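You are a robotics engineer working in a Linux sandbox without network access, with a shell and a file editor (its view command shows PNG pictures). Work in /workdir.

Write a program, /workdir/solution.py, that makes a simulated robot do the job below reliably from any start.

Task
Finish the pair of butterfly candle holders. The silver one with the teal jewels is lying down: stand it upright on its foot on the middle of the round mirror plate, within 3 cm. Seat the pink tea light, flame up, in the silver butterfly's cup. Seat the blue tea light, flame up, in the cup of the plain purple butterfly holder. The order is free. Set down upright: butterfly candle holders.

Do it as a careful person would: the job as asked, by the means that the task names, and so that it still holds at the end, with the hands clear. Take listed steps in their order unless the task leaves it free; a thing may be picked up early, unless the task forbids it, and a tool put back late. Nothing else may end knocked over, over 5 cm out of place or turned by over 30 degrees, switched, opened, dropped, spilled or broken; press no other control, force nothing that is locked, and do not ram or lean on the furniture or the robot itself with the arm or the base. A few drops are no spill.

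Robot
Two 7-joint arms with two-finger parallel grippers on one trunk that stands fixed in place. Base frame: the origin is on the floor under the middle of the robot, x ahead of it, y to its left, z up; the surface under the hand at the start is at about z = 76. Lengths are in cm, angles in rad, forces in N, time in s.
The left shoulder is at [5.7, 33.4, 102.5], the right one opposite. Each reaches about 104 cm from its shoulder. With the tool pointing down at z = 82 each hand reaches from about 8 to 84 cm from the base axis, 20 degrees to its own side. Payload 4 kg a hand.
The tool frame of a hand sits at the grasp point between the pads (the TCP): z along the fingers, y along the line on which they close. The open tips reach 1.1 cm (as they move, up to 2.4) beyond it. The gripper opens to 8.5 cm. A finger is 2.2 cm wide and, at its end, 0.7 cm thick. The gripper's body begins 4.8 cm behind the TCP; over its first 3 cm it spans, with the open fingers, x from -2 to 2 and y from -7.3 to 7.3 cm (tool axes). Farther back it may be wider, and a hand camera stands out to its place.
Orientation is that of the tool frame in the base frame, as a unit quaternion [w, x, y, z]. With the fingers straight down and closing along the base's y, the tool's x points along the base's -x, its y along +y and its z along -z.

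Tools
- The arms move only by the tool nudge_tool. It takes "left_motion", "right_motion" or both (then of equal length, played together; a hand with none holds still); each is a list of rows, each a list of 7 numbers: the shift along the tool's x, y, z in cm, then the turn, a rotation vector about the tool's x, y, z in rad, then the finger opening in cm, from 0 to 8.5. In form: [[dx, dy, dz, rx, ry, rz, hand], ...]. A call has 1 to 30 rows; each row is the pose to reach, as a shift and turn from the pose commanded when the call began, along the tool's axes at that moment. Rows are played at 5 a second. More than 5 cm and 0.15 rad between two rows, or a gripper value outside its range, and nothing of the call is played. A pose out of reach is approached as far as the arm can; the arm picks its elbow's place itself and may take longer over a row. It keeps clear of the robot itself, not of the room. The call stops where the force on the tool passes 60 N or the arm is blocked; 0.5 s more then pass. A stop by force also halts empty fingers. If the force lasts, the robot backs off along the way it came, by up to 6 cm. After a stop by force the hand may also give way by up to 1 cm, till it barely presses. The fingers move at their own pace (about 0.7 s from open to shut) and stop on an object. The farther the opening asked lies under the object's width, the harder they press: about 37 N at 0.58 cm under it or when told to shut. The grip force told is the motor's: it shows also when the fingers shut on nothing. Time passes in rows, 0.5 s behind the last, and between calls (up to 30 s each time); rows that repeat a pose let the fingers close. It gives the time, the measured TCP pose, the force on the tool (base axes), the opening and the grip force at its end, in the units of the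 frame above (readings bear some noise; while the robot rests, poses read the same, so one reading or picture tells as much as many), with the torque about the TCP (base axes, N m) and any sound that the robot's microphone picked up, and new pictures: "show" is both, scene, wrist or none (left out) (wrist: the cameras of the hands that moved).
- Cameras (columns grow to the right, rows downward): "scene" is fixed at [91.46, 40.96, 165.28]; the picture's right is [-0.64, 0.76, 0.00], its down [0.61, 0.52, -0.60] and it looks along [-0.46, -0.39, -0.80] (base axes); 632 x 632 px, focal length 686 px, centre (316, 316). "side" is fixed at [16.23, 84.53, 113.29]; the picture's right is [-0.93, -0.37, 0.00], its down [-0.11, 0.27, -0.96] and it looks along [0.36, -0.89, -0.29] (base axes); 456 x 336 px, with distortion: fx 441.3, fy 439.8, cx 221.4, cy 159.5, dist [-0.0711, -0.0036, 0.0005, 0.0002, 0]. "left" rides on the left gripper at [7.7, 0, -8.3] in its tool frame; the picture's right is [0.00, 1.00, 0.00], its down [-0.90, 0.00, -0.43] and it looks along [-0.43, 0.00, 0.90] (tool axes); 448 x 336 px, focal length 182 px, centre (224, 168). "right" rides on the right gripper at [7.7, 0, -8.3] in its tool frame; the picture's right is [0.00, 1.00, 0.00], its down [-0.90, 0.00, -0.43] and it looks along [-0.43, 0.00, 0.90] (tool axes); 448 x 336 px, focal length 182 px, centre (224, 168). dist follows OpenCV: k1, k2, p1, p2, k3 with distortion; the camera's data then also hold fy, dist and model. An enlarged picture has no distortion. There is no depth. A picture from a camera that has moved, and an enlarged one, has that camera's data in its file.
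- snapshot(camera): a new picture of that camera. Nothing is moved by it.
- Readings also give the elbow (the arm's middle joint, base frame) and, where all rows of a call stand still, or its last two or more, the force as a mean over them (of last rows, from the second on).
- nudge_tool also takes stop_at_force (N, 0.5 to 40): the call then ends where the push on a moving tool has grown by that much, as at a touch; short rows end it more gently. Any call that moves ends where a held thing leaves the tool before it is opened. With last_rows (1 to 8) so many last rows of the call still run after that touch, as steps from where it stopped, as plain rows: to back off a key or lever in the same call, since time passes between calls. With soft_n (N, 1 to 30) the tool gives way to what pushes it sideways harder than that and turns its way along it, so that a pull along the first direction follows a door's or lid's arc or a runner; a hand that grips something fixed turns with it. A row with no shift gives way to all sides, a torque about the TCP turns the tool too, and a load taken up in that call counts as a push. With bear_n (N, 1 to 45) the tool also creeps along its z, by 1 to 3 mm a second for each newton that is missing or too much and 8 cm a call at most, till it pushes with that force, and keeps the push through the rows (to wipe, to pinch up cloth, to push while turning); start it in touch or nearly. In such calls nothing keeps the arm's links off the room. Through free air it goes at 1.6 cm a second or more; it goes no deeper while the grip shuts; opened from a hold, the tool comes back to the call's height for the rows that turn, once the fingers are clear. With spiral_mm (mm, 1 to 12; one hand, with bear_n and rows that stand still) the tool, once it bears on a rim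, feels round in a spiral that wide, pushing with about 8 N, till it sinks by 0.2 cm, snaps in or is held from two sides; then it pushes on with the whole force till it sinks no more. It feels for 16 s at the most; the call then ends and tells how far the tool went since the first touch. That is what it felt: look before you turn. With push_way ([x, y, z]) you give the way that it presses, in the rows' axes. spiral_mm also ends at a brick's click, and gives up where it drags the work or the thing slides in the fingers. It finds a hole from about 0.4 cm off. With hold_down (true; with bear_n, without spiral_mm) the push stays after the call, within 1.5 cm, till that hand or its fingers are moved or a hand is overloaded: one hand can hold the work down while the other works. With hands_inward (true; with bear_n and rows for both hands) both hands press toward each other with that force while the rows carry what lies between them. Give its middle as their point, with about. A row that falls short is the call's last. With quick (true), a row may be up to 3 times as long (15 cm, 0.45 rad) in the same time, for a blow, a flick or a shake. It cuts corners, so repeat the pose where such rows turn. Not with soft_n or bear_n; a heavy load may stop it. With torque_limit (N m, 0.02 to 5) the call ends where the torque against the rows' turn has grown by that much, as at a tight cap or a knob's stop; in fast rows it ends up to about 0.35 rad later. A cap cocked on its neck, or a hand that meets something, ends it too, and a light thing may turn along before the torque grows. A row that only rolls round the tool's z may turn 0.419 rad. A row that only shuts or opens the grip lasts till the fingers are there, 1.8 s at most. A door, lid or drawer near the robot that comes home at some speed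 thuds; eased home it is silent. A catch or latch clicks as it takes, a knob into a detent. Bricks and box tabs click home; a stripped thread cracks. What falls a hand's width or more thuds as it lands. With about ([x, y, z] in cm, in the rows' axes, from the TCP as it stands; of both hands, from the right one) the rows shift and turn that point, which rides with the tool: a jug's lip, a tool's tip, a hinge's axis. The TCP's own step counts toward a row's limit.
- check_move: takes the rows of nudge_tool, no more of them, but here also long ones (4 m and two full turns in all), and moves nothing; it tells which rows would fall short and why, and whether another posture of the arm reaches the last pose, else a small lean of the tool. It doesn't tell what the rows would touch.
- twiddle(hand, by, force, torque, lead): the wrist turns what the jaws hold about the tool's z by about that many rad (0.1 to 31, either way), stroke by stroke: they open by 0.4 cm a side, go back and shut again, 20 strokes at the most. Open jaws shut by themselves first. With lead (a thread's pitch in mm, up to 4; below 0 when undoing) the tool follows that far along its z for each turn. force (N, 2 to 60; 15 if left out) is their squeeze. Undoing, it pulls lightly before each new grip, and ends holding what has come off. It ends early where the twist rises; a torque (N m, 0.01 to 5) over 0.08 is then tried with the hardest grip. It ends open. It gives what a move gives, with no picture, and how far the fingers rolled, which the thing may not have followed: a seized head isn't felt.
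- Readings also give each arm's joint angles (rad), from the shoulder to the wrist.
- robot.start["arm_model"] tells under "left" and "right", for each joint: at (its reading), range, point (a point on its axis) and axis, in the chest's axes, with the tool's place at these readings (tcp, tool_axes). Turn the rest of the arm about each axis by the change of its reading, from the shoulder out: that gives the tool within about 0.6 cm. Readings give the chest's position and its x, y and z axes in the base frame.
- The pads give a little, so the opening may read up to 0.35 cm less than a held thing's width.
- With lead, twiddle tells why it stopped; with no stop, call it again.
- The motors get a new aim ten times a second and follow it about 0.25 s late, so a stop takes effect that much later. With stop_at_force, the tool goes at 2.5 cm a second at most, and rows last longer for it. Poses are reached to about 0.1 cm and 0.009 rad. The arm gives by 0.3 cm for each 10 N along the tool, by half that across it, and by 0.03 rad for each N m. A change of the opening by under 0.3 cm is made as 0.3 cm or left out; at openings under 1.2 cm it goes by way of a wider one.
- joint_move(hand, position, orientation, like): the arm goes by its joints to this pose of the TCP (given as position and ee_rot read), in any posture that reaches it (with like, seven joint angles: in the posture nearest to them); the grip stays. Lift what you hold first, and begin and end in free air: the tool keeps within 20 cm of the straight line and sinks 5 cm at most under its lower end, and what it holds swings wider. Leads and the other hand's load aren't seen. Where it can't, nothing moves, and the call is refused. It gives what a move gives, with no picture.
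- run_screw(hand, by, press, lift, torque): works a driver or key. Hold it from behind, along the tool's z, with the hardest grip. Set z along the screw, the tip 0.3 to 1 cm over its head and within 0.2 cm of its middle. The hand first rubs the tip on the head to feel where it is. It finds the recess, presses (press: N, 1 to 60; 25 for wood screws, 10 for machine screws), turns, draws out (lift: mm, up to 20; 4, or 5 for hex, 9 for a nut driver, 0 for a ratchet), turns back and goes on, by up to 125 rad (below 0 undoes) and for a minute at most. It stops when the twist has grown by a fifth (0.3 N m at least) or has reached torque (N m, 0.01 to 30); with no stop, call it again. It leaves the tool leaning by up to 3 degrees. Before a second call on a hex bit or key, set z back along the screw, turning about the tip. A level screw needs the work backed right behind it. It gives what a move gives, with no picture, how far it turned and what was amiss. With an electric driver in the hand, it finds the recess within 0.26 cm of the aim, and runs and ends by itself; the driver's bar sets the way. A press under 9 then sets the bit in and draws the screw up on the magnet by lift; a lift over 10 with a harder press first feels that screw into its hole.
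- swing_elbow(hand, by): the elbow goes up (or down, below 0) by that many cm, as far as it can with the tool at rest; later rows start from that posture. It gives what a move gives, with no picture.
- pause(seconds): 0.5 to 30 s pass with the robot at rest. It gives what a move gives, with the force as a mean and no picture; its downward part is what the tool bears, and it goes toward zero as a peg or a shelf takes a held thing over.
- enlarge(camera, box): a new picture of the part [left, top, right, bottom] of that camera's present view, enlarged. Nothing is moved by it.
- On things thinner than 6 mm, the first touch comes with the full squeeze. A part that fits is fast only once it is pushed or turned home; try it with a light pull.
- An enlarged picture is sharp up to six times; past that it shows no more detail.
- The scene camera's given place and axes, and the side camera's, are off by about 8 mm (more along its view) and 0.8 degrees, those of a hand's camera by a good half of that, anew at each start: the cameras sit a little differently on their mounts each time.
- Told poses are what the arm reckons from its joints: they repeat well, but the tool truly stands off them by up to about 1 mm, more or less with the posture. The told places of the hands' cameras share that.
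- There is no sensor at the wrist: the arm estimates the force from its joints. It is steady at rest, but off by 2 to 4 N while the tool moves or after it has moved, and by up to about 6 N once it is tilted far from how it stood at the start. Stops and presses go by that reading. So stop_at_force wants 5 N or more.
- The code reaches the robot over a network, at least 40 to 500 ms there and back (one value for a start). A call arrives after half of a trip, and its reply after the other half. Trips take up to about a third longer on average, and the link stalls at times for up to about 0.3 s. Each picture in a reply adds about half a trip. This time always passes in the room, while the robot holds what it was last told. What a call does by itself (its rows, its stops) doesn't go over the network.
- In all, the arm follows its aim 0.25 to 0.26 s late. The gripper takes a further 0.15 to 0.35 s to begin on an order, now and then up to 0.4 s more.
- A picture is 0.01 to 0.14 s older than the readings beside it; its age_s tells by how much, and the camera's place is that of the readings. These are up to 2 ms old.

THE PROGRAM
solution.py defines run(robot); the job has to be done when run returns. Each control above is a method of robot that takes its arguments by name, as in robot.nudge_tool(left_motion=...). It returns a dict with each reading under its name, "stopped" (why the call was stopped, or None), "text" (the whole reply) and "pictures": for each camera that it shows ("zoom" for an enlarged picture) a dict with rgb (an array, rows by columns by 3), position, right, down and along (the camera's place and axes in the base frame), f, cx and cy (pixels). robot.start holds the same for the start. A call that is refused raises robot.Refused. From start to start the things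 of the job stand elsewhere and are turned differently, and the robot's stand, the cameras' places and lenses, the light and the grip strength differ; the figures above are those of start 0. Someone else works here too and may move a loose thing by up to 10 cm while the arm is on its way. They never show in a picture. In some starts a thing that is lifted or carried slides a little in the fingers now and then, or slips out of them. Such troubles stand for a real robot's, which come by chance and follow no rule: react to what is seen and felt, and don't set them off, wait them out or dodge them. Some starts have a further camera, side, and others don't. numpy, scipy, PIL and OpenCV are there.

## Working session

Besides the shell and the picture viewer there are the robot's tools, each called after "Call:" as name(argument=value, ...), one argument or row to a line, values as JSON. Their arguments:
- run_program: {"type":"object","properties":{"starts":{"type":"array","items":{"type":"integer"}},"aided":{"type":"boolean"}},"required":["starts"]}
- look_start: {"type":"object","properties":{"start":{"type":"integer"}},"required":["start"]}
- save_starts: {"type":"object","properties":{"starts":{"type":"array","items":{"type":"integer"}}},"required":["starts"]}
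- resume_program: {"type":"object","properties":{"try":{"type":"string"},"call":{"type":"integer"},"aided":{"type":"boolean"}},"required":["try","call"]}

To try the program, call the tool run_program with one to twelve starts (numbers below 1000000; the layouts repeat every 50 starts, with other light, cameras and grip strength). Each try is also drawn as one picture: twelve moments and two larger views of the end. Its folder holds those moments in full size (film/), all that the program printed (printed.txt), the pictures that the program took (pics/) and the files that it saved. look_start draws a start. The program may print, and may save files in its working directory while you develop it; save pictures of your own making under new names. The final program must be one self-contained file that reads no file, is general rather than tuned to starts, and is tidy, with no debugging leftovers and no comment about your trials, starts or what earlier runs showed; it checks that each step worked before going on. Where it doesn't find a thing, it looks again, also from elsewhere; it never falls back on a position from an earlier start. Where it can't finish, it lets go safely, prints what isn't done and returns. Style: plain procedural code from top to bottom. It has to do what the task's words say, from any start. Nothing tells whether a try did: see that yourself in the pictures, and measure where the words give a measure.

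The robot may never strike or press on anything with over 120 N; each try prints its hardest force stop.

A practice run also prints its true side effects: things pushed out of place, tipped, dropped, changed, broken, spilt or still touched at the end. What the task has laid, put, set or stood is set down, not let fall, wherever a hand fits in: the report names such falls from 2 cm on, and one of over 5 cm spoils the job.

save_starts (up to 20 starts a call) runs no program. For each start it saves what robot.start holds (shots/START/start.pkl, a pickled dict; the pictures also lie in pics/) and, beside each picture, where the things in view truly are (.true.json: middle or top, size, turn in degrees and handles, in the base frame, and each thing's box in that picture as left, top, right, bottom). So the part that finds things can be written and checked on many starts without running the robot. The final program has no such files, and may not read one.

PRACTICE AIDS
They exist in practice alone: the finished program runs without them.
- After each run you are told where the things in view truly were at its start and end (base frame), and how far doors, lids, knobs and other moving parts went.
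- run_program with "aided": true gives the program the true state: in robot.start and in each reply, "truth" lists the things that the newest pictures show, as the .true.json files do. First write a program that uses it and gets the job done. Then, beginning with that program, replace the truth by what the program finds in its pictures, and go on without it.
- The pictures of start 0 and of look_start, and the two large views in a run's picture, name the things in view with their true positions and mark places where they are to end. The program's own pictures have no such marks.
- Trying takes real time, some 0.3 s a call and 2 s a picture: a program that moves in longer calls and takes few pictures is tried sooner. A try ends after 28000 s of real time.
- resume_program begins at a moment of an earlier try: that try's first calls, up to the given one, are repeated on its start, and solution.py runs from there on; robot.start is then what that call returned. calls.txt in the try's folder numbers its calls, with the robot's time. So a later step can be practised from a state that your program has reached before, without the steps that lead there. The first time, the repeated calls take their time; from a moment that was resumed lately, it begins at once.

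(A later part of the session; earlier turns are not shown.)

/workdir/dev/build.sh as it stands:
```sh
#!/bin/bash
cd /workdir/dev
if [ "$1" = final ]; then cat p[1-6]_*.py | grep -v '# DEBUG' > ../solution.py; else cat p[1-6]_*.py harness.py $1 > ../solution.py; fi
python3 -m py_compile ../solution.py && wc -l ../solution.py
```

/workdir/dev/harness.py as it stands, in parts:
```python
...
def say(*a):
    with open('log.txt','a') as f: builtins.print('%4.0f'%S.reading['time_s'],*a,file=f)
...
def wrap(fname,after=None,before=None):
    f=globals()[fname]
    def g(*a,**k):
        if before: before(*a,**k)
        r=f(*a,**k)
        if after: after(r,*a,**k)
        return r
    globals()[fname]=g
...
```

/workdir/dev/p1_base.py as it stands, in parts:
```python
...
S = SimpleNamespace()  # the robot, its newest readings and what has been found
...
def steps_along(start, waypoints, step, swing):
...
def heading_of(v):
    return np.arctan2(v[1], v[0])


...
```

Call:
run_program(
  starts=[7106,8207,9309,10410,11511,12612,13713,14814,15915,16016,17118,18219],
)

```text
start 7106: the program ran to its end; ended at 316 s after 154 calls; force stops 0; side effects: none; picture: runs/033_start7106/film.png
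truly, at the start (base frame, cm): jewelled butterfly candle holder middle [72.9, 10.3, 77.8], turned 154.0 degrees; mirror candle plate top [55.1, 0.2, 76.3], turned -93.0 degrees; pink battery tea light middle [53.1, 11.6, 77.8], turned -120.0 degrees; tea light cup top [75.1, 14.7, 79.0], turned 154.0 degrees; blue battery tea light middle [45.7, 33.7, 77.8], turned -134.0 degrees; plain holder cup top [41.1, -23.5, 76.4], turned -142.0 degrees; plain butterfly candle holder middle [40.7, -22.8, 81.4], turned -150.0 degrees; mirror candle plate middle [55.1, 0.2, 76.1], turned -93.0 degrees; hot glue stick middle [66.9, -29.0, 87.3], turned 10.0 degrees; glue gun switch middle [68.9, -28.6, 89.3], slid to 0.0 (shut 0.0, open 0.7); tweezers leg middle [67.0, 28.3, 76.4], turned to -0.0 degrees (shut 0.0, open 4.0); tweezers middle [67.7, 27.9, 76.5], turned 7.0 degrees; seven-stone rhinestone strip middle [64.0, 39.1, 76.1], turned -86.0 degrees; wax gem picker middle [69.0, 31.5, 76.3], turned -4.0 degrees; seven-stone rhinestone strip middle [66.0, 39.3, 76.1], turned -86.0 degrees; hot glue stick middle [66.7, -12.3, 76.5], turned 123.0 degrees
truly, at the end (base frame, cm): jewelled butterfly candle holder middle [54.9, 0.2, 81.7], turned -90.0 degrees; mirror candle plate top [55.1, 0.2, 76.3], turned -93.0 degrees; pink battery tea light middle [55.7, 0.1, 78.5], turned -180.0 degrees; tea light cup top [55.7, 0.2, 76.7], turned -90.0 degrees; blue battery tea light middle [41.1, -23.5, 78.2], turned -49.0 degrees; plain holder cup top [41.1, -23.5, 76.4], turned -142.0 degrees; lamp arm middle [82.9, -36.1, 117.2], turned to 0.0 degrees (shut -60.0, open 60.0); glue gun switch middle [68.9, -28.6, 89.3], slid to 0.0 (shut 0.0, open 0.7); hot glue stick middle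 [66.9, -29.0, 87.3], turned 10.0 degrees; glue gun trigger middle [70.8, -28.3, 83.8], slid to -0.0 (shut 0.0, open 0.8); cordless glue gun middle [72.6, -28.0, 82.5], turned 10.0 degrees
truly, parts that move: glue gun switch slides from 0 (shut) to 7 (open) mm: 0 at the start, 0 to 0 on the way, 0 at the end; tweezers leg turns from 0 (shut) to 4 (open) degrees: -0 at the start, -0 to -0 on the way, -0 at the end; glue gun trigger slides from 0 (shut) to 8 (open) mm: -0 at the start, -0 to -0 on the way, -0 at the end; lamp arm turns from -60 (shut) to 60 (open) degrees: 0 at the start, 0 to 0 on the way, 0 at the end
Done: the silver holder stands on the mirror and both tea lights are seated.

start 8207: the program ran to its end; ended at 304 s after 174 calls; force stops 0; side effects: none; picture: runs/033_start8207/film.png
truly, at the start (base frame, cm): jewelled butterfly candle holder middle [77.9, 10.3, 77.8], turned 154.0 degrees; mirror candle plate top [56.0, 0.0, 76.3], turned -90.0 degrees; pink battery tea light middle [47.0, 9.9, 77.8], turned 96.0 degrees; tea light cup top [80.1, 14.7, 79.0], turned 154.0 degrees; blue battery tea light middle [48.3, 18.1, 77.8], turned -171.0 degrees; plain holder cup top [54.1, -14.2, 76.4], turned 163.0 degrees; plain butterfly candle holder middle [54.4, -13.5, 81.4], turned 155.0 degrees; seven-stone rhinestone strip middle [69.0, 39.1, 76.1], turned -86.0 degrees; mirror candle plate middle [56.0, 0.0, 76.1], turned -90.0 degrees; seven-stone rhinestone strip middle [71.0, 39.3, 76.1], turned -86.0 degrees; tweezers leg middle [72.0, 28.3, 76.4], turned to -0.0 degrees (shut 0.0, open 4.0); tweezers middle [72.7, 27.9, 76.5], turned 7.0 degrees; seven-stone rhinestone strip middle [73.0, 39.4, 76.1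], turned -86.0 degrees; wax gem picker middle [74.0, 31.5, 76.3], turned -4.0 degrees; spare rhinestone sheet middle [74.0, 39.5, 76.0], turned -86.0 degrees; seven-stone rhinestone strip middle [75.0, 39.6, 76.1], turned -86.0 degrees
truly, at the end (base frame, cm): jewelled butterfly candle holder middle [55.8, -0.1, 81.7], turned -90.0 degrees; mirror candle plate top [56.0, 0.0, 76.3], turned -90.0 degrees; pink battery tea light middle [56.6, -0.1, 78.5], turned 101.0 degrees; tea light cup top [56.6, -0.1, 76.7], turned -90.0 degrees; blue battery tea light middle [54.1, -14.2, 78.2], turned 76.0 degrees; plain holder cup top [54.1, -14.2, 76.4], turned 163.0 degrees; lamp arm middle [87.9, -36.1, 117.2], turned to 0.0 degrees (shut -60.0, open 60.0); glue gun switch middle [73.9, -28.6, 89.3], slid to 0.0 (shut 0.0, open 0.7); hot glue stick middle [71.9, -29.0, 87.3], turned 10.0 degrees
truly, parts that move: tweezers leg turns from 0 (shut) to 4 (open) degrees: -0 at the start, -0 to -0 on the way, -0 at the end; glue gun switch slides from 0 (shut) to 7 (open) mm: 0 at the start, 0 to 0 on the way, 0 at the end; glue gun trigger slides from 0 (shut) to 8 (open) mm: -0 at the start, -0 to -0 on the way, -0 at the end; lamp arm turns from -60 (shut) to 60 (open) degrees: 0 at the start, 0 to 0 on the way, 0 at the end
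Done: the silver holder stands on the mirror and both tea lights are seated.

start 9309: the program ran to its end; ended at 256 s after 149 calls; force stops 0; side effects: none; picture: runs/033_start9309/film.png
truly, at the start (base frame, cm): jewelled butterfly candle holder middle [82.9, 5.3, 77.8], turned 154.0 degrees; mirror candle plate top [59.4, -2.6, 76.3], turned -38.0 degrees; pink battery tea light middle [66.1, 32.0, 77.8], turned -4.0 degrees; tea light cup top [85.1, 9.7, 79.0], turned 154.0 degrees; blue battery tea light middle [57.4, 41.2, 77.8], turned 114.0 degrees; plain holder cup top [50.4, -29.1, 76.4], turned 32.0 degrees; seven-stone rhinestone strip middle [74.0, 34.2, 76.1], turned -86.0 degrees; plain butterfly candle holder middle [50.7, -29.8, 81.4], turned 24.0 degrees; seven-stone rhinestone strip middle [76.0, 34.3, 76.1], turned -86.0 degrees; mirror candle plate middle [59.4, -2.6, 76.1], turned -38.0 degrees; seven-stone rhinestone strip middle [78.0, 34.4, 76.1], turned -86.0 degrees; spare rhinestone sheet middle [79.0, 34.5, 76.0], turned -86.0 degrees; seven-stone rhinestone strip middle [80.0, 34.6, 76.1], turned -86.0 degrees; tweezers leg middle [77.0, 23.4, 76.4], turned to -0.0 degrees (shut 0.0, open 4.0); gift card middle [75.5, 54.0, 76.0], turned -87.0 degrees; wax gem picker middle [79.0, 26.5, 76.3], turned -4.0 degrees
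truly, at the end (base frame, cm): jewelled butterfly candle holder middle [59.8, -2.7, 81.7], turned -150.0 degrees; mirror candle plate top [59.4, -2.6, 76.3], turned -38.0 degrees; pink battery tea light middle [60.3, -3.5, 78.5], turned 26.0 degrees; tea light cup top [60.3, -3.4, 76.7], turned -150.0 degrees; blue battery tea light middle [50.3, -29.0, 78.2], turned -132.0 degrees; plain holder cup top [50.3, -29.1, 76.4], turned 32.0 degrees; glue gun switch middle [78.9, -33.6, 89.3], slid to 0.0 (shut 0.0, open 0.7); hot glue stick middle [76.9, -34.0, 87.3], turned 10.0 degrees; lamp arm middle [92.9, -41.1, 117.2], turned to 0.0 degrees (shut -60.0, open 60.0); plain butterfly candle holder middle [50.7, -29.9, 81.4], turned 24.0 degrees
truly, parts that move: tweezers leg turns from 0 (shut) to 4 (open) degrees: -0 at the start, -0 to -0 on the way, -0 at the end; glue gun switch slides from 0 (shut) to 7 (open) mm: 0 at the start, 0 to 0 on the way, 0 at the end; lamp arm turns from -60 (shut) to 60 (open) degrees: 0 at the start, 0 to 0 on the way, 0 at the end; glue gun trigger slides from 0 (shut) to 8 (open) mm: -0 at the start, -0 to -0 on the way, -0 at the end
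Done: the silver holder stands on the mirror and both tea lights are seated.

start 10410: the program ran to its end; ended at 1184 s after 704 calls; force stops 0; side effects: tealight on the floor; picture: runs/033_start10410/film.png
truly, at the start (base frame, cm): jewelled butterfly candle holder middle [77.9, 5.3, 77.8], turned 154.0 degrees; mirror candle plate top [51.0, -3.4, 76.3], turned 137.0 degrees; pink battery tea light middle [51.5, 30.3, 77.8], turned 140.0 degrees; tea light cup top [80.1, 9.7, 79.0], turned 154.0 degrees; blue battery tea light middle [58.4, 40.0, 77.8], turned 42.0 degrees; plain holder cup top [46.5, -34.3, 76.4], turned 134.0 degrees; plain butterfly candle holder middle [47.2, -33.8, 81.4], turned 126.0 degrees; mirror candle plate middle [51.0, -3.4, 76.1], turned 137.0 degrees; hot glue stick middle [71.9, -34.0, 87.3], turned 10.0 degrees; glue gun switch middle [73.9, -33.6, 89.3], slid to 0.0 (shut 0.0, open 0.7); hot glue stick middle [71.7, -17.3, 76.5], turned 123.0 degrees; hot glue stick middle [72.7, -16.6, 76.5], turned 128.0 degrees; glue gun trigger middle [75.8, -33.3, 83.8], slid to -0.0 (shut 0.0, open 0.8); cordless glue gun middle [77.6, -33.0, 82.5], turned 10.0 degrees; seven-stone rhinestone strip middle [69.0, 34.1, 76.1], turned -86.0 degrees; tweezers leg middle [72.0, 23.3, 76.4], turned to -0.0 degrees (shut 0.0, open 4.0)
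truly, at the end (base frame, cm): jewelled butterfly candle holder middle [51.0, -3.5, 81.7], turned -90.0 degrees; mirror candle plate top [51.0, -3.4, 76.3], turned 137.0 degrees; pink battery tea light middle [51.8, -3.5, 78.5], turned 141.0 degrees; tea light cup top [51.8, -3.5, 76.7], turned -90.0 degrees; blue battery tea light middle [65.4, -168.4, 1.8], turned 123.0 degrees; plain holder cup top [46.5, -34.3, 76.4], turned 134.0 degrees; plain butterfly candle holder middle [47.2, -33.8, 81.4], turned 126.0 degrees; glue gun switch middle [73.9, -33.6, 89.3], slid to 0.0 (shut 0.0, open 0.7); hot glue stick middle [71.9, -34.0, 87.3], turned 10.0 degrees; mirror candle plate middle [51.0, -3.4, 76.1], turned 137.0 degrees; hot glue stick middle [71.7, -17.3, 76.5], turned 123.0 degrees; glue gun trigger middle [75.8, -33.3, 83.8], slid to -0.0 (shut 0.0, open 0.8); three-stone rhinestone strip middle [70.5, 10.2, 76.1], turned -144.0 degrees; three-stone rhinestone strip middle [72.2, 16.2, 76.1], turned 121.0 degrees; hot glue stick middle [72.7, -16.6, 76.5], turned 128.0 degrees; tweezers middle [72.7, 22.9, 76.5], turned 7.0 degrees
truly, parts that move: glue gun switch slides from 0 (shut) to 7 (open) mm: 0 at the start, 0 to 0 on the way, 0 at the end; glue gun trigger slides from 0 (shut) to 8 (open) mm: -0 at the start, -0 to -0 on the way, -0 at the end; tweezers leg turns from 0 (shut) to 4 (open) degrees: -0 at the start, -0 to -0 on the way, -0 at the end; lamp arm turns from -60 (shut) to 60 (open) degrees: 0 at the start, 0 to 0 on the way, 0 at the end
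Setback: the right arm stopped: stopped in row 1 (right hand): the held thing left the tool; the commanded pose is now the measured one
Setback: nothing can be done with what is in view
Setback: nothing can be done with what is in view
Setback: nothing can be done with what is in view
Setback: nothing can be done with what is in view
Setback: nothing can be done with what is in view
Setback: nothing can be done with what is in view
Setback: nothing can be done with what is in view
Setback: nothing can be done with what is in view
Setback: nothing can be done with what is in view
Setback: nothing can be done with what is in view
Setback: nothing can be done with what is in view
Setback: nothing can be done with what is in view
Setback: nothing can be done with what is in view
Setback: nothing can be done with what is in view
Setback: nothing can be done with what is in view
Not done: the blue tea light is not in its place.

start 11511: the program ran to its end; ended at 270 s after 152 calls; force stops 0; side effects: none; picture: runs/033_start11511/film.png
truly, at the start (base frame, cm): jewelled butterfly candle holder middle [82.9, 10.3, 77.8], turned 154.0 degrees; mirror candle plate top [53.1, 6.1, 76.3], turned -48.0 degrees; pink battery tea light middle [53.0, 35.7, 77.8], turned 35.0 degrees; tea light cup top [85.1, 14.7, 79.0], turned 154.0 degrees; blue battery tea light middle [49.5, 19.4, 77.8], turned 3.0 degrees; plain holder cup top [62.2, -13.8, 76.4], turned -51.0 degrees; plain butterfly candle holder middle [61.5, -14.2, 81.4], turned -59.0 degrees; hot glue stick middle [76.9, -29.0, 87.3], turned 10.0 degrees; mirror candle plate middle [53.1, 6.1, 76.1], turned -48.0 degrees; glue gun switch middle [78.9, -28.6, 89.3], slid to 0.0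 (shut 0.0, open 0.7); hot glue stick middle [76.7, -12.3, 76.5], turned 123.0 degrees; hot glue stick middle [77.7, -11.6, 76.5], turned 128.0 degrees; glue gun trigger middle [80.8, -28.3, 83.8], slid to -0.0 (shut 0.0, open 0.8); cordless glue gun middle [82.6, -28.0, 82.5], turned 10.0 degrees; silicone glue mat middle [81.7, -24.4, 76.1], turned -88.0 degrees; seven-stone rhinestone strip middle [74.0, 39.1, 76.1], turned -86.0 degrees
truly, at the end (base frame, cm): jewelled butterfly candle holder middle [53.4, 6.1, 81.7], turned -75.0 degrees; mirror candle plate top [53.1, 6.1, 76.3], turned -48.0 degrees; pink battery tea light middle [54.1, 6.3, 78.5], turned 47.0 degrees; tea light cup top [54.2, 6.3, 76.7], turned -75.0 degrees; blue battery tea light middle [62.3, -13.9, 78.2], turned -115.0 degrees; plain holder cup top [62.2, -13.8, 76.4], turned -51.0 degrees; glue gun switch middle [78.9, -28.6, 89.3], slid to 0.0 (shut 0.0, open 0.7); hot glue stick middle [76.9, -29.0, 87.3], turned 10.0 degrees
truly, parts that move: glue gun switch slides from 0 (shut) to 7 (open) mm: 0 at the start, 0 to 0 on the way, 0 at the end; glue gun trigger slides from 0 (shut) to 8 (open) mm: -0 at the start, -0 to -0 on the way, -0 at the end; tweezers leg turns from 0 (shut) to 4 (open) degrees: -0 at the start, -0 to -0 on the way, -0 at the end
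Done: the silver holder stands on the mirror and both tea lights are seated.

start 12612: the program ran to its end; ended at 441 s after 260 calls; force stops 0; side effects: none; picture: runs/033_start12612/film.png
truly, at the start (base frame, cm): jewelled butterfly candle holder middle [82.9, 0.3, 77.8], turned 154.0 degrees; mirror candle plate top [53.5, -13.3, 76.3], turned 106.0 degrees; pink battery tea light middle [57.9, 24.2, 77.8], turned -65.0 degrees; tea light cup top [85.1, 4.7, 79.0], turned 154.0 degrees; blue battery tea light middle [67.2, -4.4, 77.8], turned 52.0 degrees; plain holder cup top [51.0, -46.0, 76.4], turned -150.0 degrees; mirror candle plate middle [53.5, -13.3, 76.1], turned 106.0 degrees; plain butterfly candle holder middle [50.7, -45.2, 81.4], turned -158.0 degrees
truly, at the end (base frame, cm): jewelled butterfly candle holder middle [53.3, -13.3, 81.7], turned -165.0 degrees; mirror candle plate top [53.5, -13.3, 76.3], turned 106.0 degrees; pink battery tea light middle [53.6, -14.1, 78.5], turned 4.0 degrees; tea light cup top [53.5, -14.1, 76.7], turned -165.0 degrees; blue battery tea light middle [51.0, -46.0, 78.2], turned 34.0 degrees; plain holder cup top [51.0, -46.0, 76.4], turned -150.0 degrees; glue gun switch middle [78.9, -38.6, 89.3], slid to 0.0 (shut 0.0, open 0.7); hot glue stick middle [76.9, -39.0, 87.3], turned 10.0 degrees
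truly, parts that move: glue gun switch slides from 0 (shut) to 7 (open) mm: 0 at the start, 0 to 0 on the way, 0 at the end; lamp arm turns from -60 (shut) to 60 (open) degrees: 0 at the start, 0 to 0 on the way, 0 at the end; glue gun trigger slides from 0 (shut) to 8 (open) mm: -0 at the start, -0 to -0 on the way, -0 at the end; tweezers leg turns from 0 (shut) to 4 (open) degrees: -0 at the start, -0 to -0 on the way, -0 at the end
Setback: the blue tea light is not where it was
Setback: the right arm stopped: stopped in row 4 (right hand): the held thing left the tool; the commanded pose is now the measured one
Done: the silver holder stands on the mirror and both tea lights are seated.

start 13713: the program ran to its end; ended at 403 s after 218 calls; force stops 0; side effects: none; picture: runs/033_start13713/film.png
truly, at the start (base frame, cm): jewelled butterfly candle holder middle [82.9, 5.3, 77.8], turned 154.0 degrees; mirror candle plate top [64.9, -9.5, 76.3], turned -93.0 degrees; pink battery tea light middle [62.2, 5.2, 77.8], turned -165.0 degrees; tea light cup top [85.1, 9.7, 79.0], turned 154.0 degrees; blue battery tea light middle [52.7, 31.5, 77.8], turned 4.0 degrees; plain holder cup top [59.3, -33.8, 76.4], turned -79.0 degrees; plain butterfly candle holder middle [58.5, -33.8, 81.4], turned -87.0 degrees; hot glue stick middle [76.9, -34.0, 87.3], turned 10.0 degrees; mirror candle plate middle [64.9, -9.5, 76.1], turned -93.0 degrees; glue gun switch middle [78.9, -33.6, 89.3], slid to 0.0 (shut 0.0, open 0.7); glue gun trigger middle [80.8, -33.3, 83.8], slid to -0.0 (shut 0.0, open 0.8); cordless glue gun middle [82.6, -33.0, 82.5], turned 10.0 degrees; hot glue stick middle [76.7, -17.3, 76.5], turned 123.0 degrees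; hot glue stick middle [77.7, -16.6, 76.5], turned 128.0 degrees; silicone glue mat middle [81.7, -29.4, 76.1], turned -88.0 degrees
truly, at the end (base frame, cm): jewelled butterfly candle holder middle [64.6, -9.6, 81.7], turned -90.0 degrees; mirror candle plate top [64.9, -9.5, 76.3], turned -93.0 degrees; pink battery tea light middle [65.5, -9.6, 78.5], turned -45.0 degrees; tea light cup top [65.4, -9.6, 76.7], turned -90.0 degrees; blue battery tea light middle [59.3, -33.9, 78.2], turned 171.0 degrees; plain holder cup top [59.3, -33.8, 76.4], turned -79.0 degrees; glue gun switch middle [78.9, -33.6, 89.3], slid to 0.0 (shut 0.0, open 0.7); hot glue stick middle [76.9, -34.0, 87.3], turned 10.0 degrees; lamp arm middle [92.9, -41.1, 117.2], turned to 0.0 degrees (shut -60.0, open 60.0); plain butterfly candle holder middle [58.5, -33.8, 81.4], turned -87.0 degrees
truly, parts that move: glue gun switch slides from 0 (shut) to 7 (open) mm: 0 at the start, 0 to 0 on the way, 0 at the end; glue gun trigger slides from 0 (shut) to 8 (open) mm: -0 at the start, -0 to -0 on the way, -0 at the end; lamp arm turns from -60 (shut) to 60 (open) degrees: 0 at the start, 0 to 0 on the way, 0 at the end; tweezers leg turns from 0 (shut) to 4 (open) degrees: -0 at the start, -0 to -0 on the way, -0 at the end
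Setback: the blue tea light is not where it was
Done: the silver holder stands on the mirror and both tea lights are seated.

start 14814: the program ran to its end; ended at 327 s after 183 calls; force stops 0; side effects: none; picture: runs/033_start14814/film.png
truly, at the start (base frame, cm): jewelled butterfly candle holder middle [72.9, 5.3, 77.8], turned 154.0 degrees; mirror candle plate top [47.3, 2.4, 76.3], turned -40.0 degrees; pink battery tea light middle [41.8, 25.3, 77.8], turned 179.0 degrees; tea light cup top [75.1, 9.7, 79.0], turned 154.0 degrees; blue battery tea light middle [54.1, 32.0, 77.8], turned -38.0 degrees; plain holder cup top [41.8, -31.3, 76.4], turned 97.0 degrees; seven-stone rhinestone strip middle [64.0, 34.1, 76.1], turned -86.0 degrees; tweezers leg middle [67.0, 23.3, 76.4], turned to -0.0 degrees (shut 0.0, open 4.0); tweezers middle [67.7, 22.9, 76.5], turned 7.0 degrees; seven-stone rhinestone strip middle [66.0, 34.3, 76.1], turned -86.0 degrees; wax gem picker middle [69.0, 26.5, 76.3], turned -4.0 degrees; seven-stone rhinestone strip middle [68.0, 34.4, 76.1], turned -86.0 degrees; spare rhinestone sheet middle [69.0, 34.5, 76.0], turned -86.0 degrees; seven-stone rhinestone strip middle [70.0, 34.6, 76.1], turned -86.0 degrees; mirror candle plate middle [47.3, 2.4, 76.1], turned -40.0 degrees; plain butterfly candle holder middle [42.6, -31.3, 81.4], turned 89.0 degrees
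truly, at the end (base frame, cm): jewelled butterfly candle holder middle [47.4, 2.4, 81.7], turned -150.0 degrees; mirror candle plate top [47.3, 2.4, 76.3], turned -40.0 degrees; pink battery tea light middle [47.8, 1.6, 78.5], turned -111.0 degrees; tea light cup top [47.8, 1.7, 76.7], turned -150.0 degrees; blue battery tea light middle [41.7, -31.3, 78.2], turned 144.0 degrees; plain holder cup top [41.8, -31.3, 76.4], turned 97.0 degrees; lamp arm middle [82.9, -41.1, 117.2], turned to 0.0 degrees (shut -60.0, open 60.0); glue gun switch middle [68.9, -33.6, 89.3], slid to 0.0 (shut 0.0, open 0.7); hot glue stick middle [66.9, -34.0, 87.3], turned 10.0 degrees; glue gun trigger middle [70.8, -33.3, 83.8], slid to -0.0 (shut 0.0, open 0.8); cordless glue gun middle [72.6, -33.0, 82.5], turned 10.0 degrees; plain butterfly candle holder middle [42.6, -31.3, 81.4], turned 89.0 degrees
truly, parts that move: tweezers leg turns from 0 (shut) to 4 (open) degrees: -0 at the start, -0 to -0 on the way, -0 at the end; glue gun switch slides from 0 (shut) to 7 (open) mm: 0 at the start, 0 to 0 on the way, 0 at the end; glue gun trigger slides from 0 (shut) to 8 (open) mm: -0 at the start, -0 to -0 on the way, -0 at the end; lamp arm turns from -60 (shut) to 60 (open) degrees: 0 at the start, 0 to 0 on the way, 0 at the end
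Setback: the pink tea light is not where it was
Done: the silver holder stands on the mirror and both tea lights are seated.

start 15915: the program ran to its end; ended at 262 s after 150 calls; force stops 0; side effects: none; picture: runs/033_start15915/film.png
truly, at the start (base frame, cm): jewelled butterfly candle holder middle [77.9, 5.3, 77.8], turned 154.0 degrees; mirror candle plate top [53.7, -2.9, 76.3], turned -105.0 degrees; pink battery tea light middle [56.5, 19.9, 77.8], turned -77.0 degrees; tea light cup top [80.1, 9.7, 79.0], turned 154.0 degrees; blue battery tea light middle [45.3, 25.6, 77.8], turned -137.0 degrees; plain holder cup top [54.1, -28.0, 76.4], turned -53.0 degrees; mirror candle plate middle [53.7, -2.9, 76.1], turned -105.0 degrees; plain butterfly candle holder middle [53.4, -28.4, 81.4], turned -61.0 degrees; hot glue stick middle [71.9, -34.0, 87.3], turned 10.0 degrees; glue gun switch middle [73.9, -33.6, 89.3], slid to 0.0 (shut 0.0, open 0.7); hot glue stick middle [71.7, -17.3, 76.5], turned 123.0 degrees; hot glue stick middle [72.7, -16.6, 76.5], turned 128.0 degrees; tweezers leg middle [72.0, 23.3, 76.4], turned to -0.0 degrees (shut 0.0, open 4.0); tweezers middle [72.7, 22.9, 76.5], turned 7.0 degrees; glue gun trigger middle [75.8, -33.3, 83.8], slid to -0.0 (shut 0.0, open 0.8); cordless glue gun middle [77.6, -33.0, 82.5], turned 10.0 degrees
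truly, at the end (base frame, cm): jewelled butterfly candle holder middle [53.5, -3.0, 81.7], turned -150.0 degrees; mirror candle plate top [53.7, -2.9, 76.3], turned -105.0 degrees; pink battery tea light middle [53.9, -3.7, 78.5], turned -140.0 degrees; tea light cup top [53.9, -3.7, 76.7], turned -150.0 degrees; blue battery tea light middle [54.0, -28.0, 78.2], turned 106.0 degrees; plain holder cup top [54.1, -28.0, 76.4], turned -53.0 degrees; lamp arm middle [87.9, -41.1, 117.2], turned to 0.0 degrees (shut -60.0, open 60.0); glue gun switch middle [73.9, -33.6, 89.3], slid to 0.0 (shut 0.0, open 0.7); hot glue stick middle [71.9, -34.0, 87.3], turned 10.0 degrees; plain butterfly candle holder middle [53.4, -28.4, 81.4], turned -61.0 degrees
truly, parts that move: glue gun switch slides from 0 (shut) to 7 (open) mm: 0 at the start, 0 to 0 on the way, 0 at the end; tweezers leg turns from 0 (shut) to 4 (open) degrees: -0 at the start, -0 to -0 on the way, -0 at the end; glue gun trigger slides from 0 (shut) to 8 (open) mm: -0 at the start, -0 to -0 on the way, -0 at the end; lamp arm turns from -60 (shut) to 60 (open) degrees: 0 at the start, 0 to 0 on the way, 0 at the end
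Done: the silver holder stands on the mirror and both tea lights are seated.

start 16016: the program ran to its end; ended at 305 s after 159 calls; force stops 0; side effects: none; picture: runs/033_start16016/film.png
truly, at the start (base frame, cm): jewelled butterfly candle holder middle [77.9, 0.3, 77.8], turned 154.0 degrees; mirror candle plate top [47.1, 2.8, 76.3], turned -114.0 degrees; pink battery tea light middle [60.8, 20.2, 77.8], turned -33.0 degrees; tea light cup top [80.1, 4.7, 79.0], turned 154.0 degrees; blue battery tea light middle [53.5, 22.8, 77.8], turned 64.0 degrees; plain holder cup top [48.7, -46.8, 76.4], turned -122.0 degrees; hot glue stick middle [71.7, -22.3, 76.5], turned 123.0 degrees; hot glue stick middle [71.9, -39.0, 87.3], turned 10.0 degrees; mirror candle plate middle [47.1, 2.8, 76.1], turned -114.0 degrees; glue gun switch middle [73.9, -38.6, 89.3], slid to 0.0 (shut 0.0, open 0.7); hot glue stick middle [72.7, -21.6, 76.5], turned 128.0 degrees; seven-stone rhinestone strip middle [69.0, 29.1, 76.1], turned -86.0 degrees; glue gun trigger middle [75.8, -38.3, 83.8], slid to -0.0 (shut 0.0, open 0.8); seven-stone rhinestone strip middle [71.0, 29.3, 76.1], turned -86.0 degrees; plain butterfly candle holder middle [48.1, -46.3, 81.4], turned -130.0 degrees; cordless glue gun middle [77.6, -38.0, 82.5], turned 10.0 degrees
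truly, at the end (base frame, cm): jewelled butterfly candle holder middle [47.2, 3.0, 81.7], turned 0.0 degrees; mirror candle plate top [47.1, 2.8, 76.3], turned -114.0 degrees; pink battery tea light middle [47.3, 3.8, 78.5], turned 56.0 degrees; tea light cup top [47.3, 3.8, 76.7], turned 0.0 degrees; blue battery tea light middle [48.7, -47.0, 78.2], turned -164.0 degrees; plain holder cup top [48.7, -46.8, 76.4], turned -122.0 degrees; lamp arm middle [87.9, -46.1, 117.2], turned to 0.0 degrees (shut -60.0, open 60.0); glue gun switch middle [73.9, -38.6, 89.3], slid to 0.0 (shut 0.0, open 0.7); hot glue stick middle [71.9, -39.0, 87.3], turned 10.0 degrees
truly, parts that move: glue gun switch slides from 0 (shut) to 7 (open) mm: 0 at the start, 0 to 0 on the way, 0 at the end; glue gun trigger slides from 0 (shut) to 8 (open) mm: -0 at the start, -0 to -0 on the way, -0 at the end; tweezers leg turns from 0 (shut) to 4 (open) degrees: -0 at the start, -0 to -0 on the way, -0 at the end; lamp arm turns from -60 (shut) to 60 (open) degrees: 0 at the start, 0 to 0 on the way, 0 at the end
Done: the silver holder stands on the mirror and both tea lights are seated.

start 17118: the program ran to its end; ended at 282 s after 176 calls; force stops 0; side effects: none; picture: runs/033_start17118/film.png
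truly, at the start (base frame, cm): jewelled butterfly candle holder middle [77.9, 5.3, 77.8], turned 154.0 degrees; mirror candle plate top [59.3, -8.9, 76.3], turned -9.0 degrees; pink battery tea light middle [46.0, 32.2, 77.8], turned 22.0 degrees; tea light cup top [80.1, 9.7, 79.0], turned 154.0 degrees; blue battery tea light middle [61.0, 18.8, 77.8], turned -123.0 degrees; plain holder cup top [58.7, -42.7, 76.4], turned 11.0 degrees; mirror candle plate middle [59.3, -8.9, 76.1], turned -9.0 degrees; seven-stone rhinestone strip middle [69.0, 34.1, 76.1], turned -86.0 degrees; tweezers leg middle [72.0, 23.3, 76.4], turned to -0.0 degrees (shut 0.0, open 4.0); tweezers middle [72.7, 22.9, 76.5], turned 7.0 degrees; seven-stone rhinestone strip middle [71.0, 34.3, 76.1], turned -86.0 degrees; wax gem picker middle [74.0, 26.5, 76.3], turned -4.0 degrees; seven-stone rhinestone strip middle [73.0, 34.4, 76.1], turned -86.0 degrees; spare rhinestone sheet middle [74.0, 34.5, 76.0], turned -86.0 degrees; four-stone rhinestone strip middle [73.1, 13.0, 76.1], turned 106.0 degrees; seven-stone rhinestone strip middle [75.0, 34.6, 76.1], turned -86.0 degrees
truly, at the end (base frame, cm): jewelled butterfly candle holder middle [59.5, -8.9, 81.7], turned 0.0 degrees; mirror candle plate top [59.3, -8.9, 76.3], turned -9.0 degrees; pink battery tea light middle [59.4, -8.1, 78.5], turned 111.0 degrees; tea light cup top [59.5, -8.1, 76.7], turned 0.0 degrees; blue battery tea light middle [58.7, -42.8, 78.2], turned 175.0 degrees; plain holder cup top [58.7, -42.7, 76.4], turned 11.0 degrees; lamp arm middle [87.9, -41.1, 117.2], turned to 0.0 degrees (shut -60.0, open 60.0); hot glue stick middle [71.9, -34.0, 87.3], turned 10.0 degrees
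truly, parts that move: tweezers leg turns from 0 (shut) to 4 (open) degrees: -0 at the start, -0 to -0 on the way, -0 at the end; glue gun trigger slides from 0 (shut) to 8 (open) mm: -0 at the start, -0 to -0 on the way, -0 at the end; lamp arm turns from -60 (shut) to 60 (open) degrees: 0 at the start, 0 to 0 on the way, 0 at the end
Setback: the blue tea light is not where it was
Done: the silver holder stands on the mirror and both tea lights are seated.

start 18219: the program ran to its end; ended at 351 s after 187 calls; force stops 0; side effects: none; picture: runs/033_start18219/film.png
truly, at the start (base frame, cm): jewelled butterfly candle holder middle [77.9, 5.3, 77.8], turned 154.0 degrees; mirror candle plate top [57.4, -7.7, 76.3], turned -12.0 degrees; pink battery tea light middle [48.6, 5.4, 77.8], turned -172.0 degrees; tea light cup top [80.1, 9.7, 79.0], turned 154.0 degrees; blue battery tea light middle [46.1, 40.7, 77.8], turned -113.0 degrees; plain holder cup top [58.1, -36.7, 76.4], turned 26.0 degrees; seven-stone rhinestone strip middle [69.0, 34.1, 76.1], turned -86.0 degrees; seven-stone rhinestone strip middle [71.0, 34.3, 76.1], turned -86.0 degrees; tweezers leg middle [72.0, 23.3, 76.4], turned to -0.0 degrees (shut 0.0, open 4.0); tweezers middle [72.7, 22.9, 76.5], turned 7.0 degrees; wax gem picker middle [74.0, 26.5, 76.3], turned -4.0 degrees; mirror candle plate middle [57.4, -7.7, 76.1], turned -12.0 degrees; seven-stone rhinestone strip middle [73.0, 34.4, 76.1], turned -86.0 degrees; spare rhinestone sheet middle [74.0, 34.5, 76.0], turned -86.0 degrees; seven-stone rhinestone strip middle [75.0, 34.6, 76.1], turned -86.0 degrees; plain butterfly candle holder middle [58.4, -37.4, 81.4], turned 18.0 degrees
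truly, at the end (base frame, cm): jewelled butterfly candle holder middle [57.2, -7.7, 81.7], turned -120.0 degrees; mirror candle plate top [57.4, -7.7, 76.3], turned -12.0 degrees; pink battery tea light middle [57.9, -8.2, 78.5], turned 162.0 degrees; tea light cup top [57.8, -8.1, 76.7], turned -120.0 degrees; blue battery tea light middle [58.1, -36.8, 78.2], turned 175.0 degrees; plain holder cup top [58.1, -36.7, 76.4], turned 26.0 degrees; lamp arm middle [87.9, -41.1, 117.2], turned to 0.0 degrees (shut -60.0, open 60.0); glue gun switch middle [73.9, -33.6, 89.3], slid to 0.0 (shut 0.0, open 0.7); hot glue stick middle [71.9, -34.0, 87.3], turned 10.0 degrees
truly, parts that move: tweezers leg turns from 0 (shut) to 4 (open) degrees: -0 at the start, -0 to -0 on the way, -0 at the end; glue gun switch slides from 0 (shut) to 7 (open) mm: 0 at the start, 0 to 0 on the way, 0 at the end; glue gun trigger slides from 0 (shut) to 8 (open) mm: -0 at the start, -0 to -0 on the way, -0 at the end; lamp arm turns from -60 (shut) to 60 (open) degrees: 0 at the start, 0 to 0 on the way, 0 at the end
Done: the silver holder stands on the mirror and both tea lights are seated.
```

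```bash
cd /workdir/runs/033_start10410; awk '$2<260' calls.txt | grep -v "joint_move" | tr '\n' ';'; ls pics | grep png | head -50 | tr '\n' ' '; ls film
```

```text
5 8.7 s pause;6 8.8 s snapshot;7 9.1 s snapshot;8 10.3 s enlarge;9 10.8 s enlarge;10 11.9 s enlarge;11 16.7 s enlarge;12 17.2 s enlarge;16 52.4 s nudge_tool;19 62.3 s pause;20 62.5 s enlarge;21 65.4 s nudge_tool;22 66.6 s pause;23 66.8 s enlarge;24 69.3 s nudge_tool;25 70.5 s pause;26 70.6 s enlarge;27 72.0 s nudge_tool;28 73.9 s nudge_tool;29 74.9 s nudge_tool;30 78.4 s nudge_tool;31 79.3 s nudge_tool;32 80.5 s pause;33 80.6 s enlarge;34 82.6 s nudge_tool;35 85.0 s nudge_tool;36 86.7 s nudge_tool;37 89.0 s nudge_tool;38 90.1 s pause;39 90.3 s enlarge;46 109.7 s pause;47 109.9 s snapshot;48 110.2 s snapshot;49 110.4 s enlarge;50 110.7 s enlarge;51 111.0 s enlarge;52 111.2 s enlarge;53 111.5 s enlarge;57 132.1 s nudge_tool;61 141.6 s pause;62 141.8 s enlarge;63 144.7 s nudge_tool;64 145.8 s pause;65 146.0 s enlarge;66 148.6 s nudge_tool;67 149.8 s pause;68 149.9 s enlarge;69 151.3 s nudge_tool;70 153.1 s nudge_tool;71 154.8 s nudge_tool;72 161.8 s nudge_tool;73 168.4 s nudge_tool;74 169.0 s nudge_tool;75 170.7 s pause;76 172.3 s nudge_tool;77 177.4 s nudge_tool;82 189.5 s pause;83 189.7 s snapshot;84 189.9 s snapshot;85 190.2 s enlarge;86 190.5 s enlarge;87 190.7 s enlarge;88 191.0 s enlarge;89 191.3 s enlarge;90 192.8 s enlarge;98 213.5 s pause;99 213.7 s snapshot;100 213.9 s snapshot;101 214.2 s enlarge;102 214.5 s enlarge;108 239.0 s pause;109 239.2 s snapshot;110 239.4 s snapshot;111 239.7 s enlarge;112 240.0 s enlarge;116 249.9 s pause;117 250.1 s snapshot;118 250.3 s snapshot;119 250.6 s enlarge;120 250.9 s enlarge;000_left.png 000_right.png 000_scene.png 000_side.png 007_left.png 008_right.png 009_zoom.png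 010_zoom.png 012_zoom.png 013_zoom.png 015_zoom.png 026_zoom.png 030_zoom.png 034_zoom.png 042_zoom.png 050_zoom.png 060_left.png 061_right.png 062_zoom.png 063_zoom.png 064_zoom.png 065_zoom.png 066_zoom.png 078_zoom.png 082_zoom.png 085_zoom.png 104_left.png 105_right.png 106_zoom.png 107_zoom.png 108_zoom.png 109_zoom.png 110_zoom.png 111_zoom.png 122_left.png 123_right.png 124_zoom.png 125_zoom.png 134_left.png 135_right.png 136_zoom.png 137_zoom.png 143_left.png 144_right.png 145_zoom.png 146_zoom.png 157_zoom.png 160_zoom.png 163_zoom.png 172_zoom.png 00_0s.png
01_59s.png
02_99s.png
03_136s.png
04_193s.png
05_276s.png
06_391s.png
07_537s.png
08_743s.png
09_872s.png
10_1022s.png
11_1184s.png
```

View /workdir/runs/033_start10410/film.png

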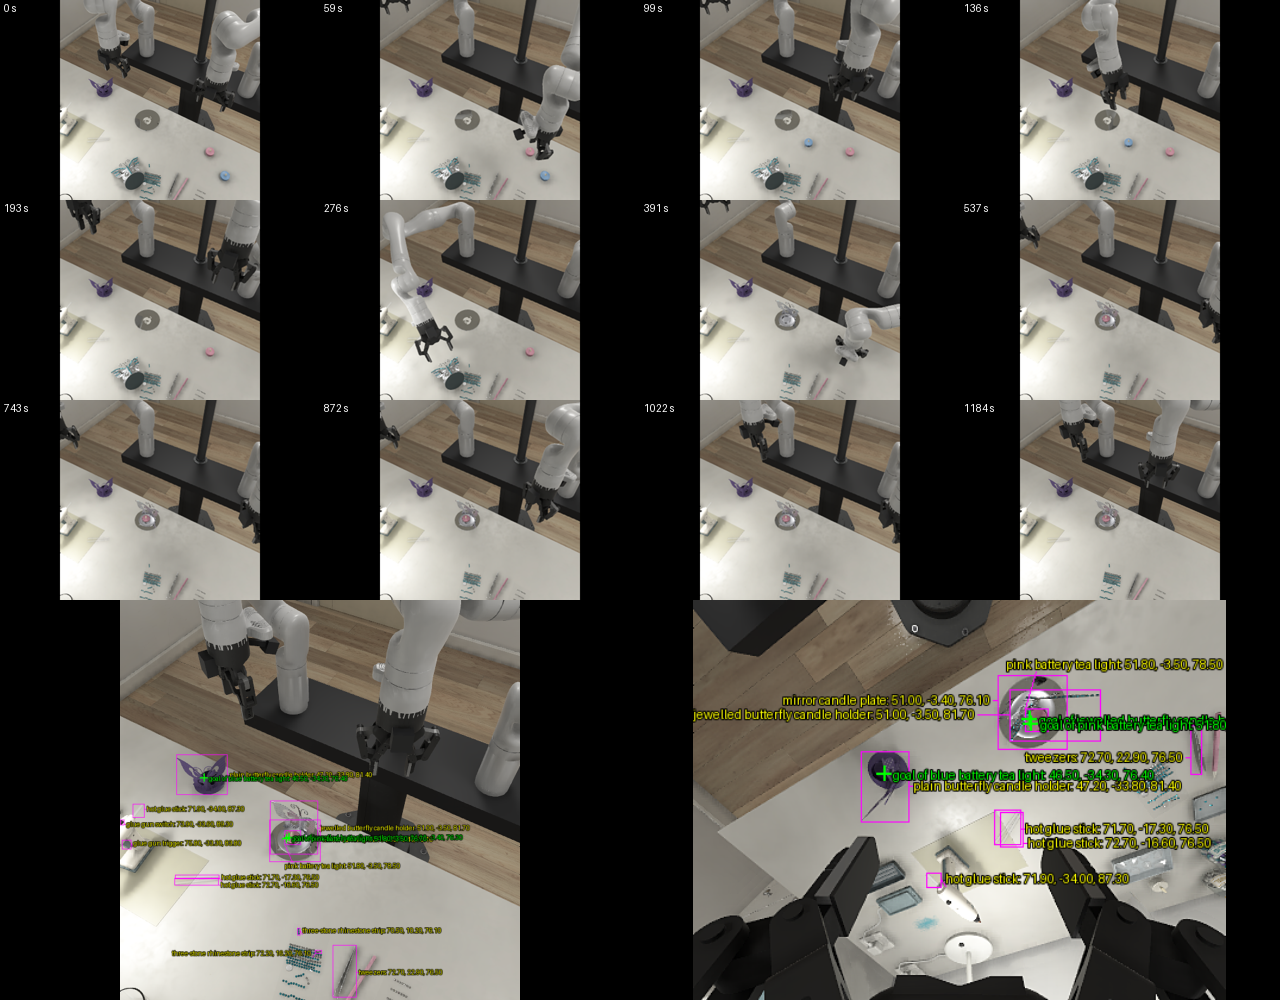

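```bash
cd /workdir/dev; cat > x_route.py <<'E'

def _gl(hand,way,**k):
    if S.held: say('    glide',hand,'from',S.aim[hand][0],'rows',len(steps_along(S.aim[hand],way,k.get('step',3.0),0.1)),' '.join('%s %d'%(w[0].round(0),np.degrees(heading_of(w[1][:,1]))) for w in way))
wrap('glide',before=_gl)
E
./build.sh x_route.py
```

```text
1636 ../solution.py
```

Call:
run_program(
  starts=[10410],
  aided=true,
)

```text
start 10410: the program ran to its end; ended at 503 s after 260 calls; force stops 0; side effects: none; picture: runs/034_start10410/film.png
truly, at the start (base frame, cm): jewelled butterfly candle holder middle [77.9, 5.3, 77.8], turned 154.0 degrees; mirror candle plate top [51.0, -3.4, 76.3], turned 137.0 degrees; pink battery tea light middle [51.5, 30.3, 77.8], turned 140.0 degrees; tea light cup top [80.1, 9.7, 79.0], turned 154.0 degrees; blue battery tea light middle [58.4, 40.0, 77.8], turned 42.0 degrees; plain holder cup top [46.5, -34.3, 76.4], turned 134.0 degrees; plain butterfly candle holder middle [47.2, -33.8, 81.4], turned 126.0 degrees; mirror candle plate middle [51.0, -3.4, 76.1], turned 137.0 degrees; hot glue stick middle [71.9, -34.0, 87.3], turned 10.0 degrees; glue gun switch middle [73.9, -33.6, 89.3], slid to 0.0 (shut 0.0, open 0.7); hot glue stick middle [71.7, -17.3, 76.5], turned 123.0 degrees; hot glue stick middle [72.7, -16.6, 76.5], turned 128.0 degrees; glue gun trigger middle [75.8, -33.3, 83.8], slid to -0.0 (shut 0.0, open 0.8); cordless glue gun middle [77.6, -33.0, 82.5], turned 10.0 degrees; seven-stone rhinestone strip middle [69.0, 34.1, 76.1], turned -86.0 degrees; tweezers leg middle [72.0, 23.3, 76.4], turned to -0.0 degrees (shut 0.0, open 4.0)
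truly, at the end (base frame, cm): jewelled butterfly candle holder middle [50.8, -3.5, 81.7], turned -91.0 degrees; mirror candle plate top [51.0, -3.4, 76.3], turned 137.0 degrees; pink battery tea light middle [51.7, -3.5, 78.5], turned 145.0 degrees; tea light cup top [51.6, -3.5, 76.7], turned -91.0 degrees; blue battery tea light middle [46.5, -34.4, 78.2], turned -88.0 degrees; plain holder cup top [46.5, -34.3, 76.4], turned 134.0 degrees; lamp arm middle [87.9, -41.1, 117.2], turned to 0.0 degrees (shut -60.0, open 60.0); glue gun switch middle [73.9, -33.6, 89.3], slid to 0.0 (shut 0.0, open 0.7); hot glue stick middle [71.9, -34.0, 87.3], turned 10.0 degrees; plain butterfly candle holder middle [47.2, -33.8, 81.4], turned 126.0 degrees
truly, parts that move: glue gun switch slides from 0 (shut) to 7 (open) mm: 0 at the start, 0 to 0 on the way, 0 at the end; glue gun trigger slides from 0 (shut) to 8 (open) mm: -0 at the start, -0 to -0 on the way, -0 at the end; tweezers leg turns from 0 (shut) to 4 (open) degrees: -0 at the start, -0 to -0 on the way, -0 at the end; lamp arm turns from -60 (shut) to 60 (open) degrees: 0 at the start, 0 to 0 on the way, 0 at the end
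Setback: the blue tea light is not where it was
Setback: the left arm stopped: stopped in row 6 (left hand): the held thing left the tool; the commanded pose is now the measured one
Done: the silver holder stands on the mirror and both tea lights are seated.
```

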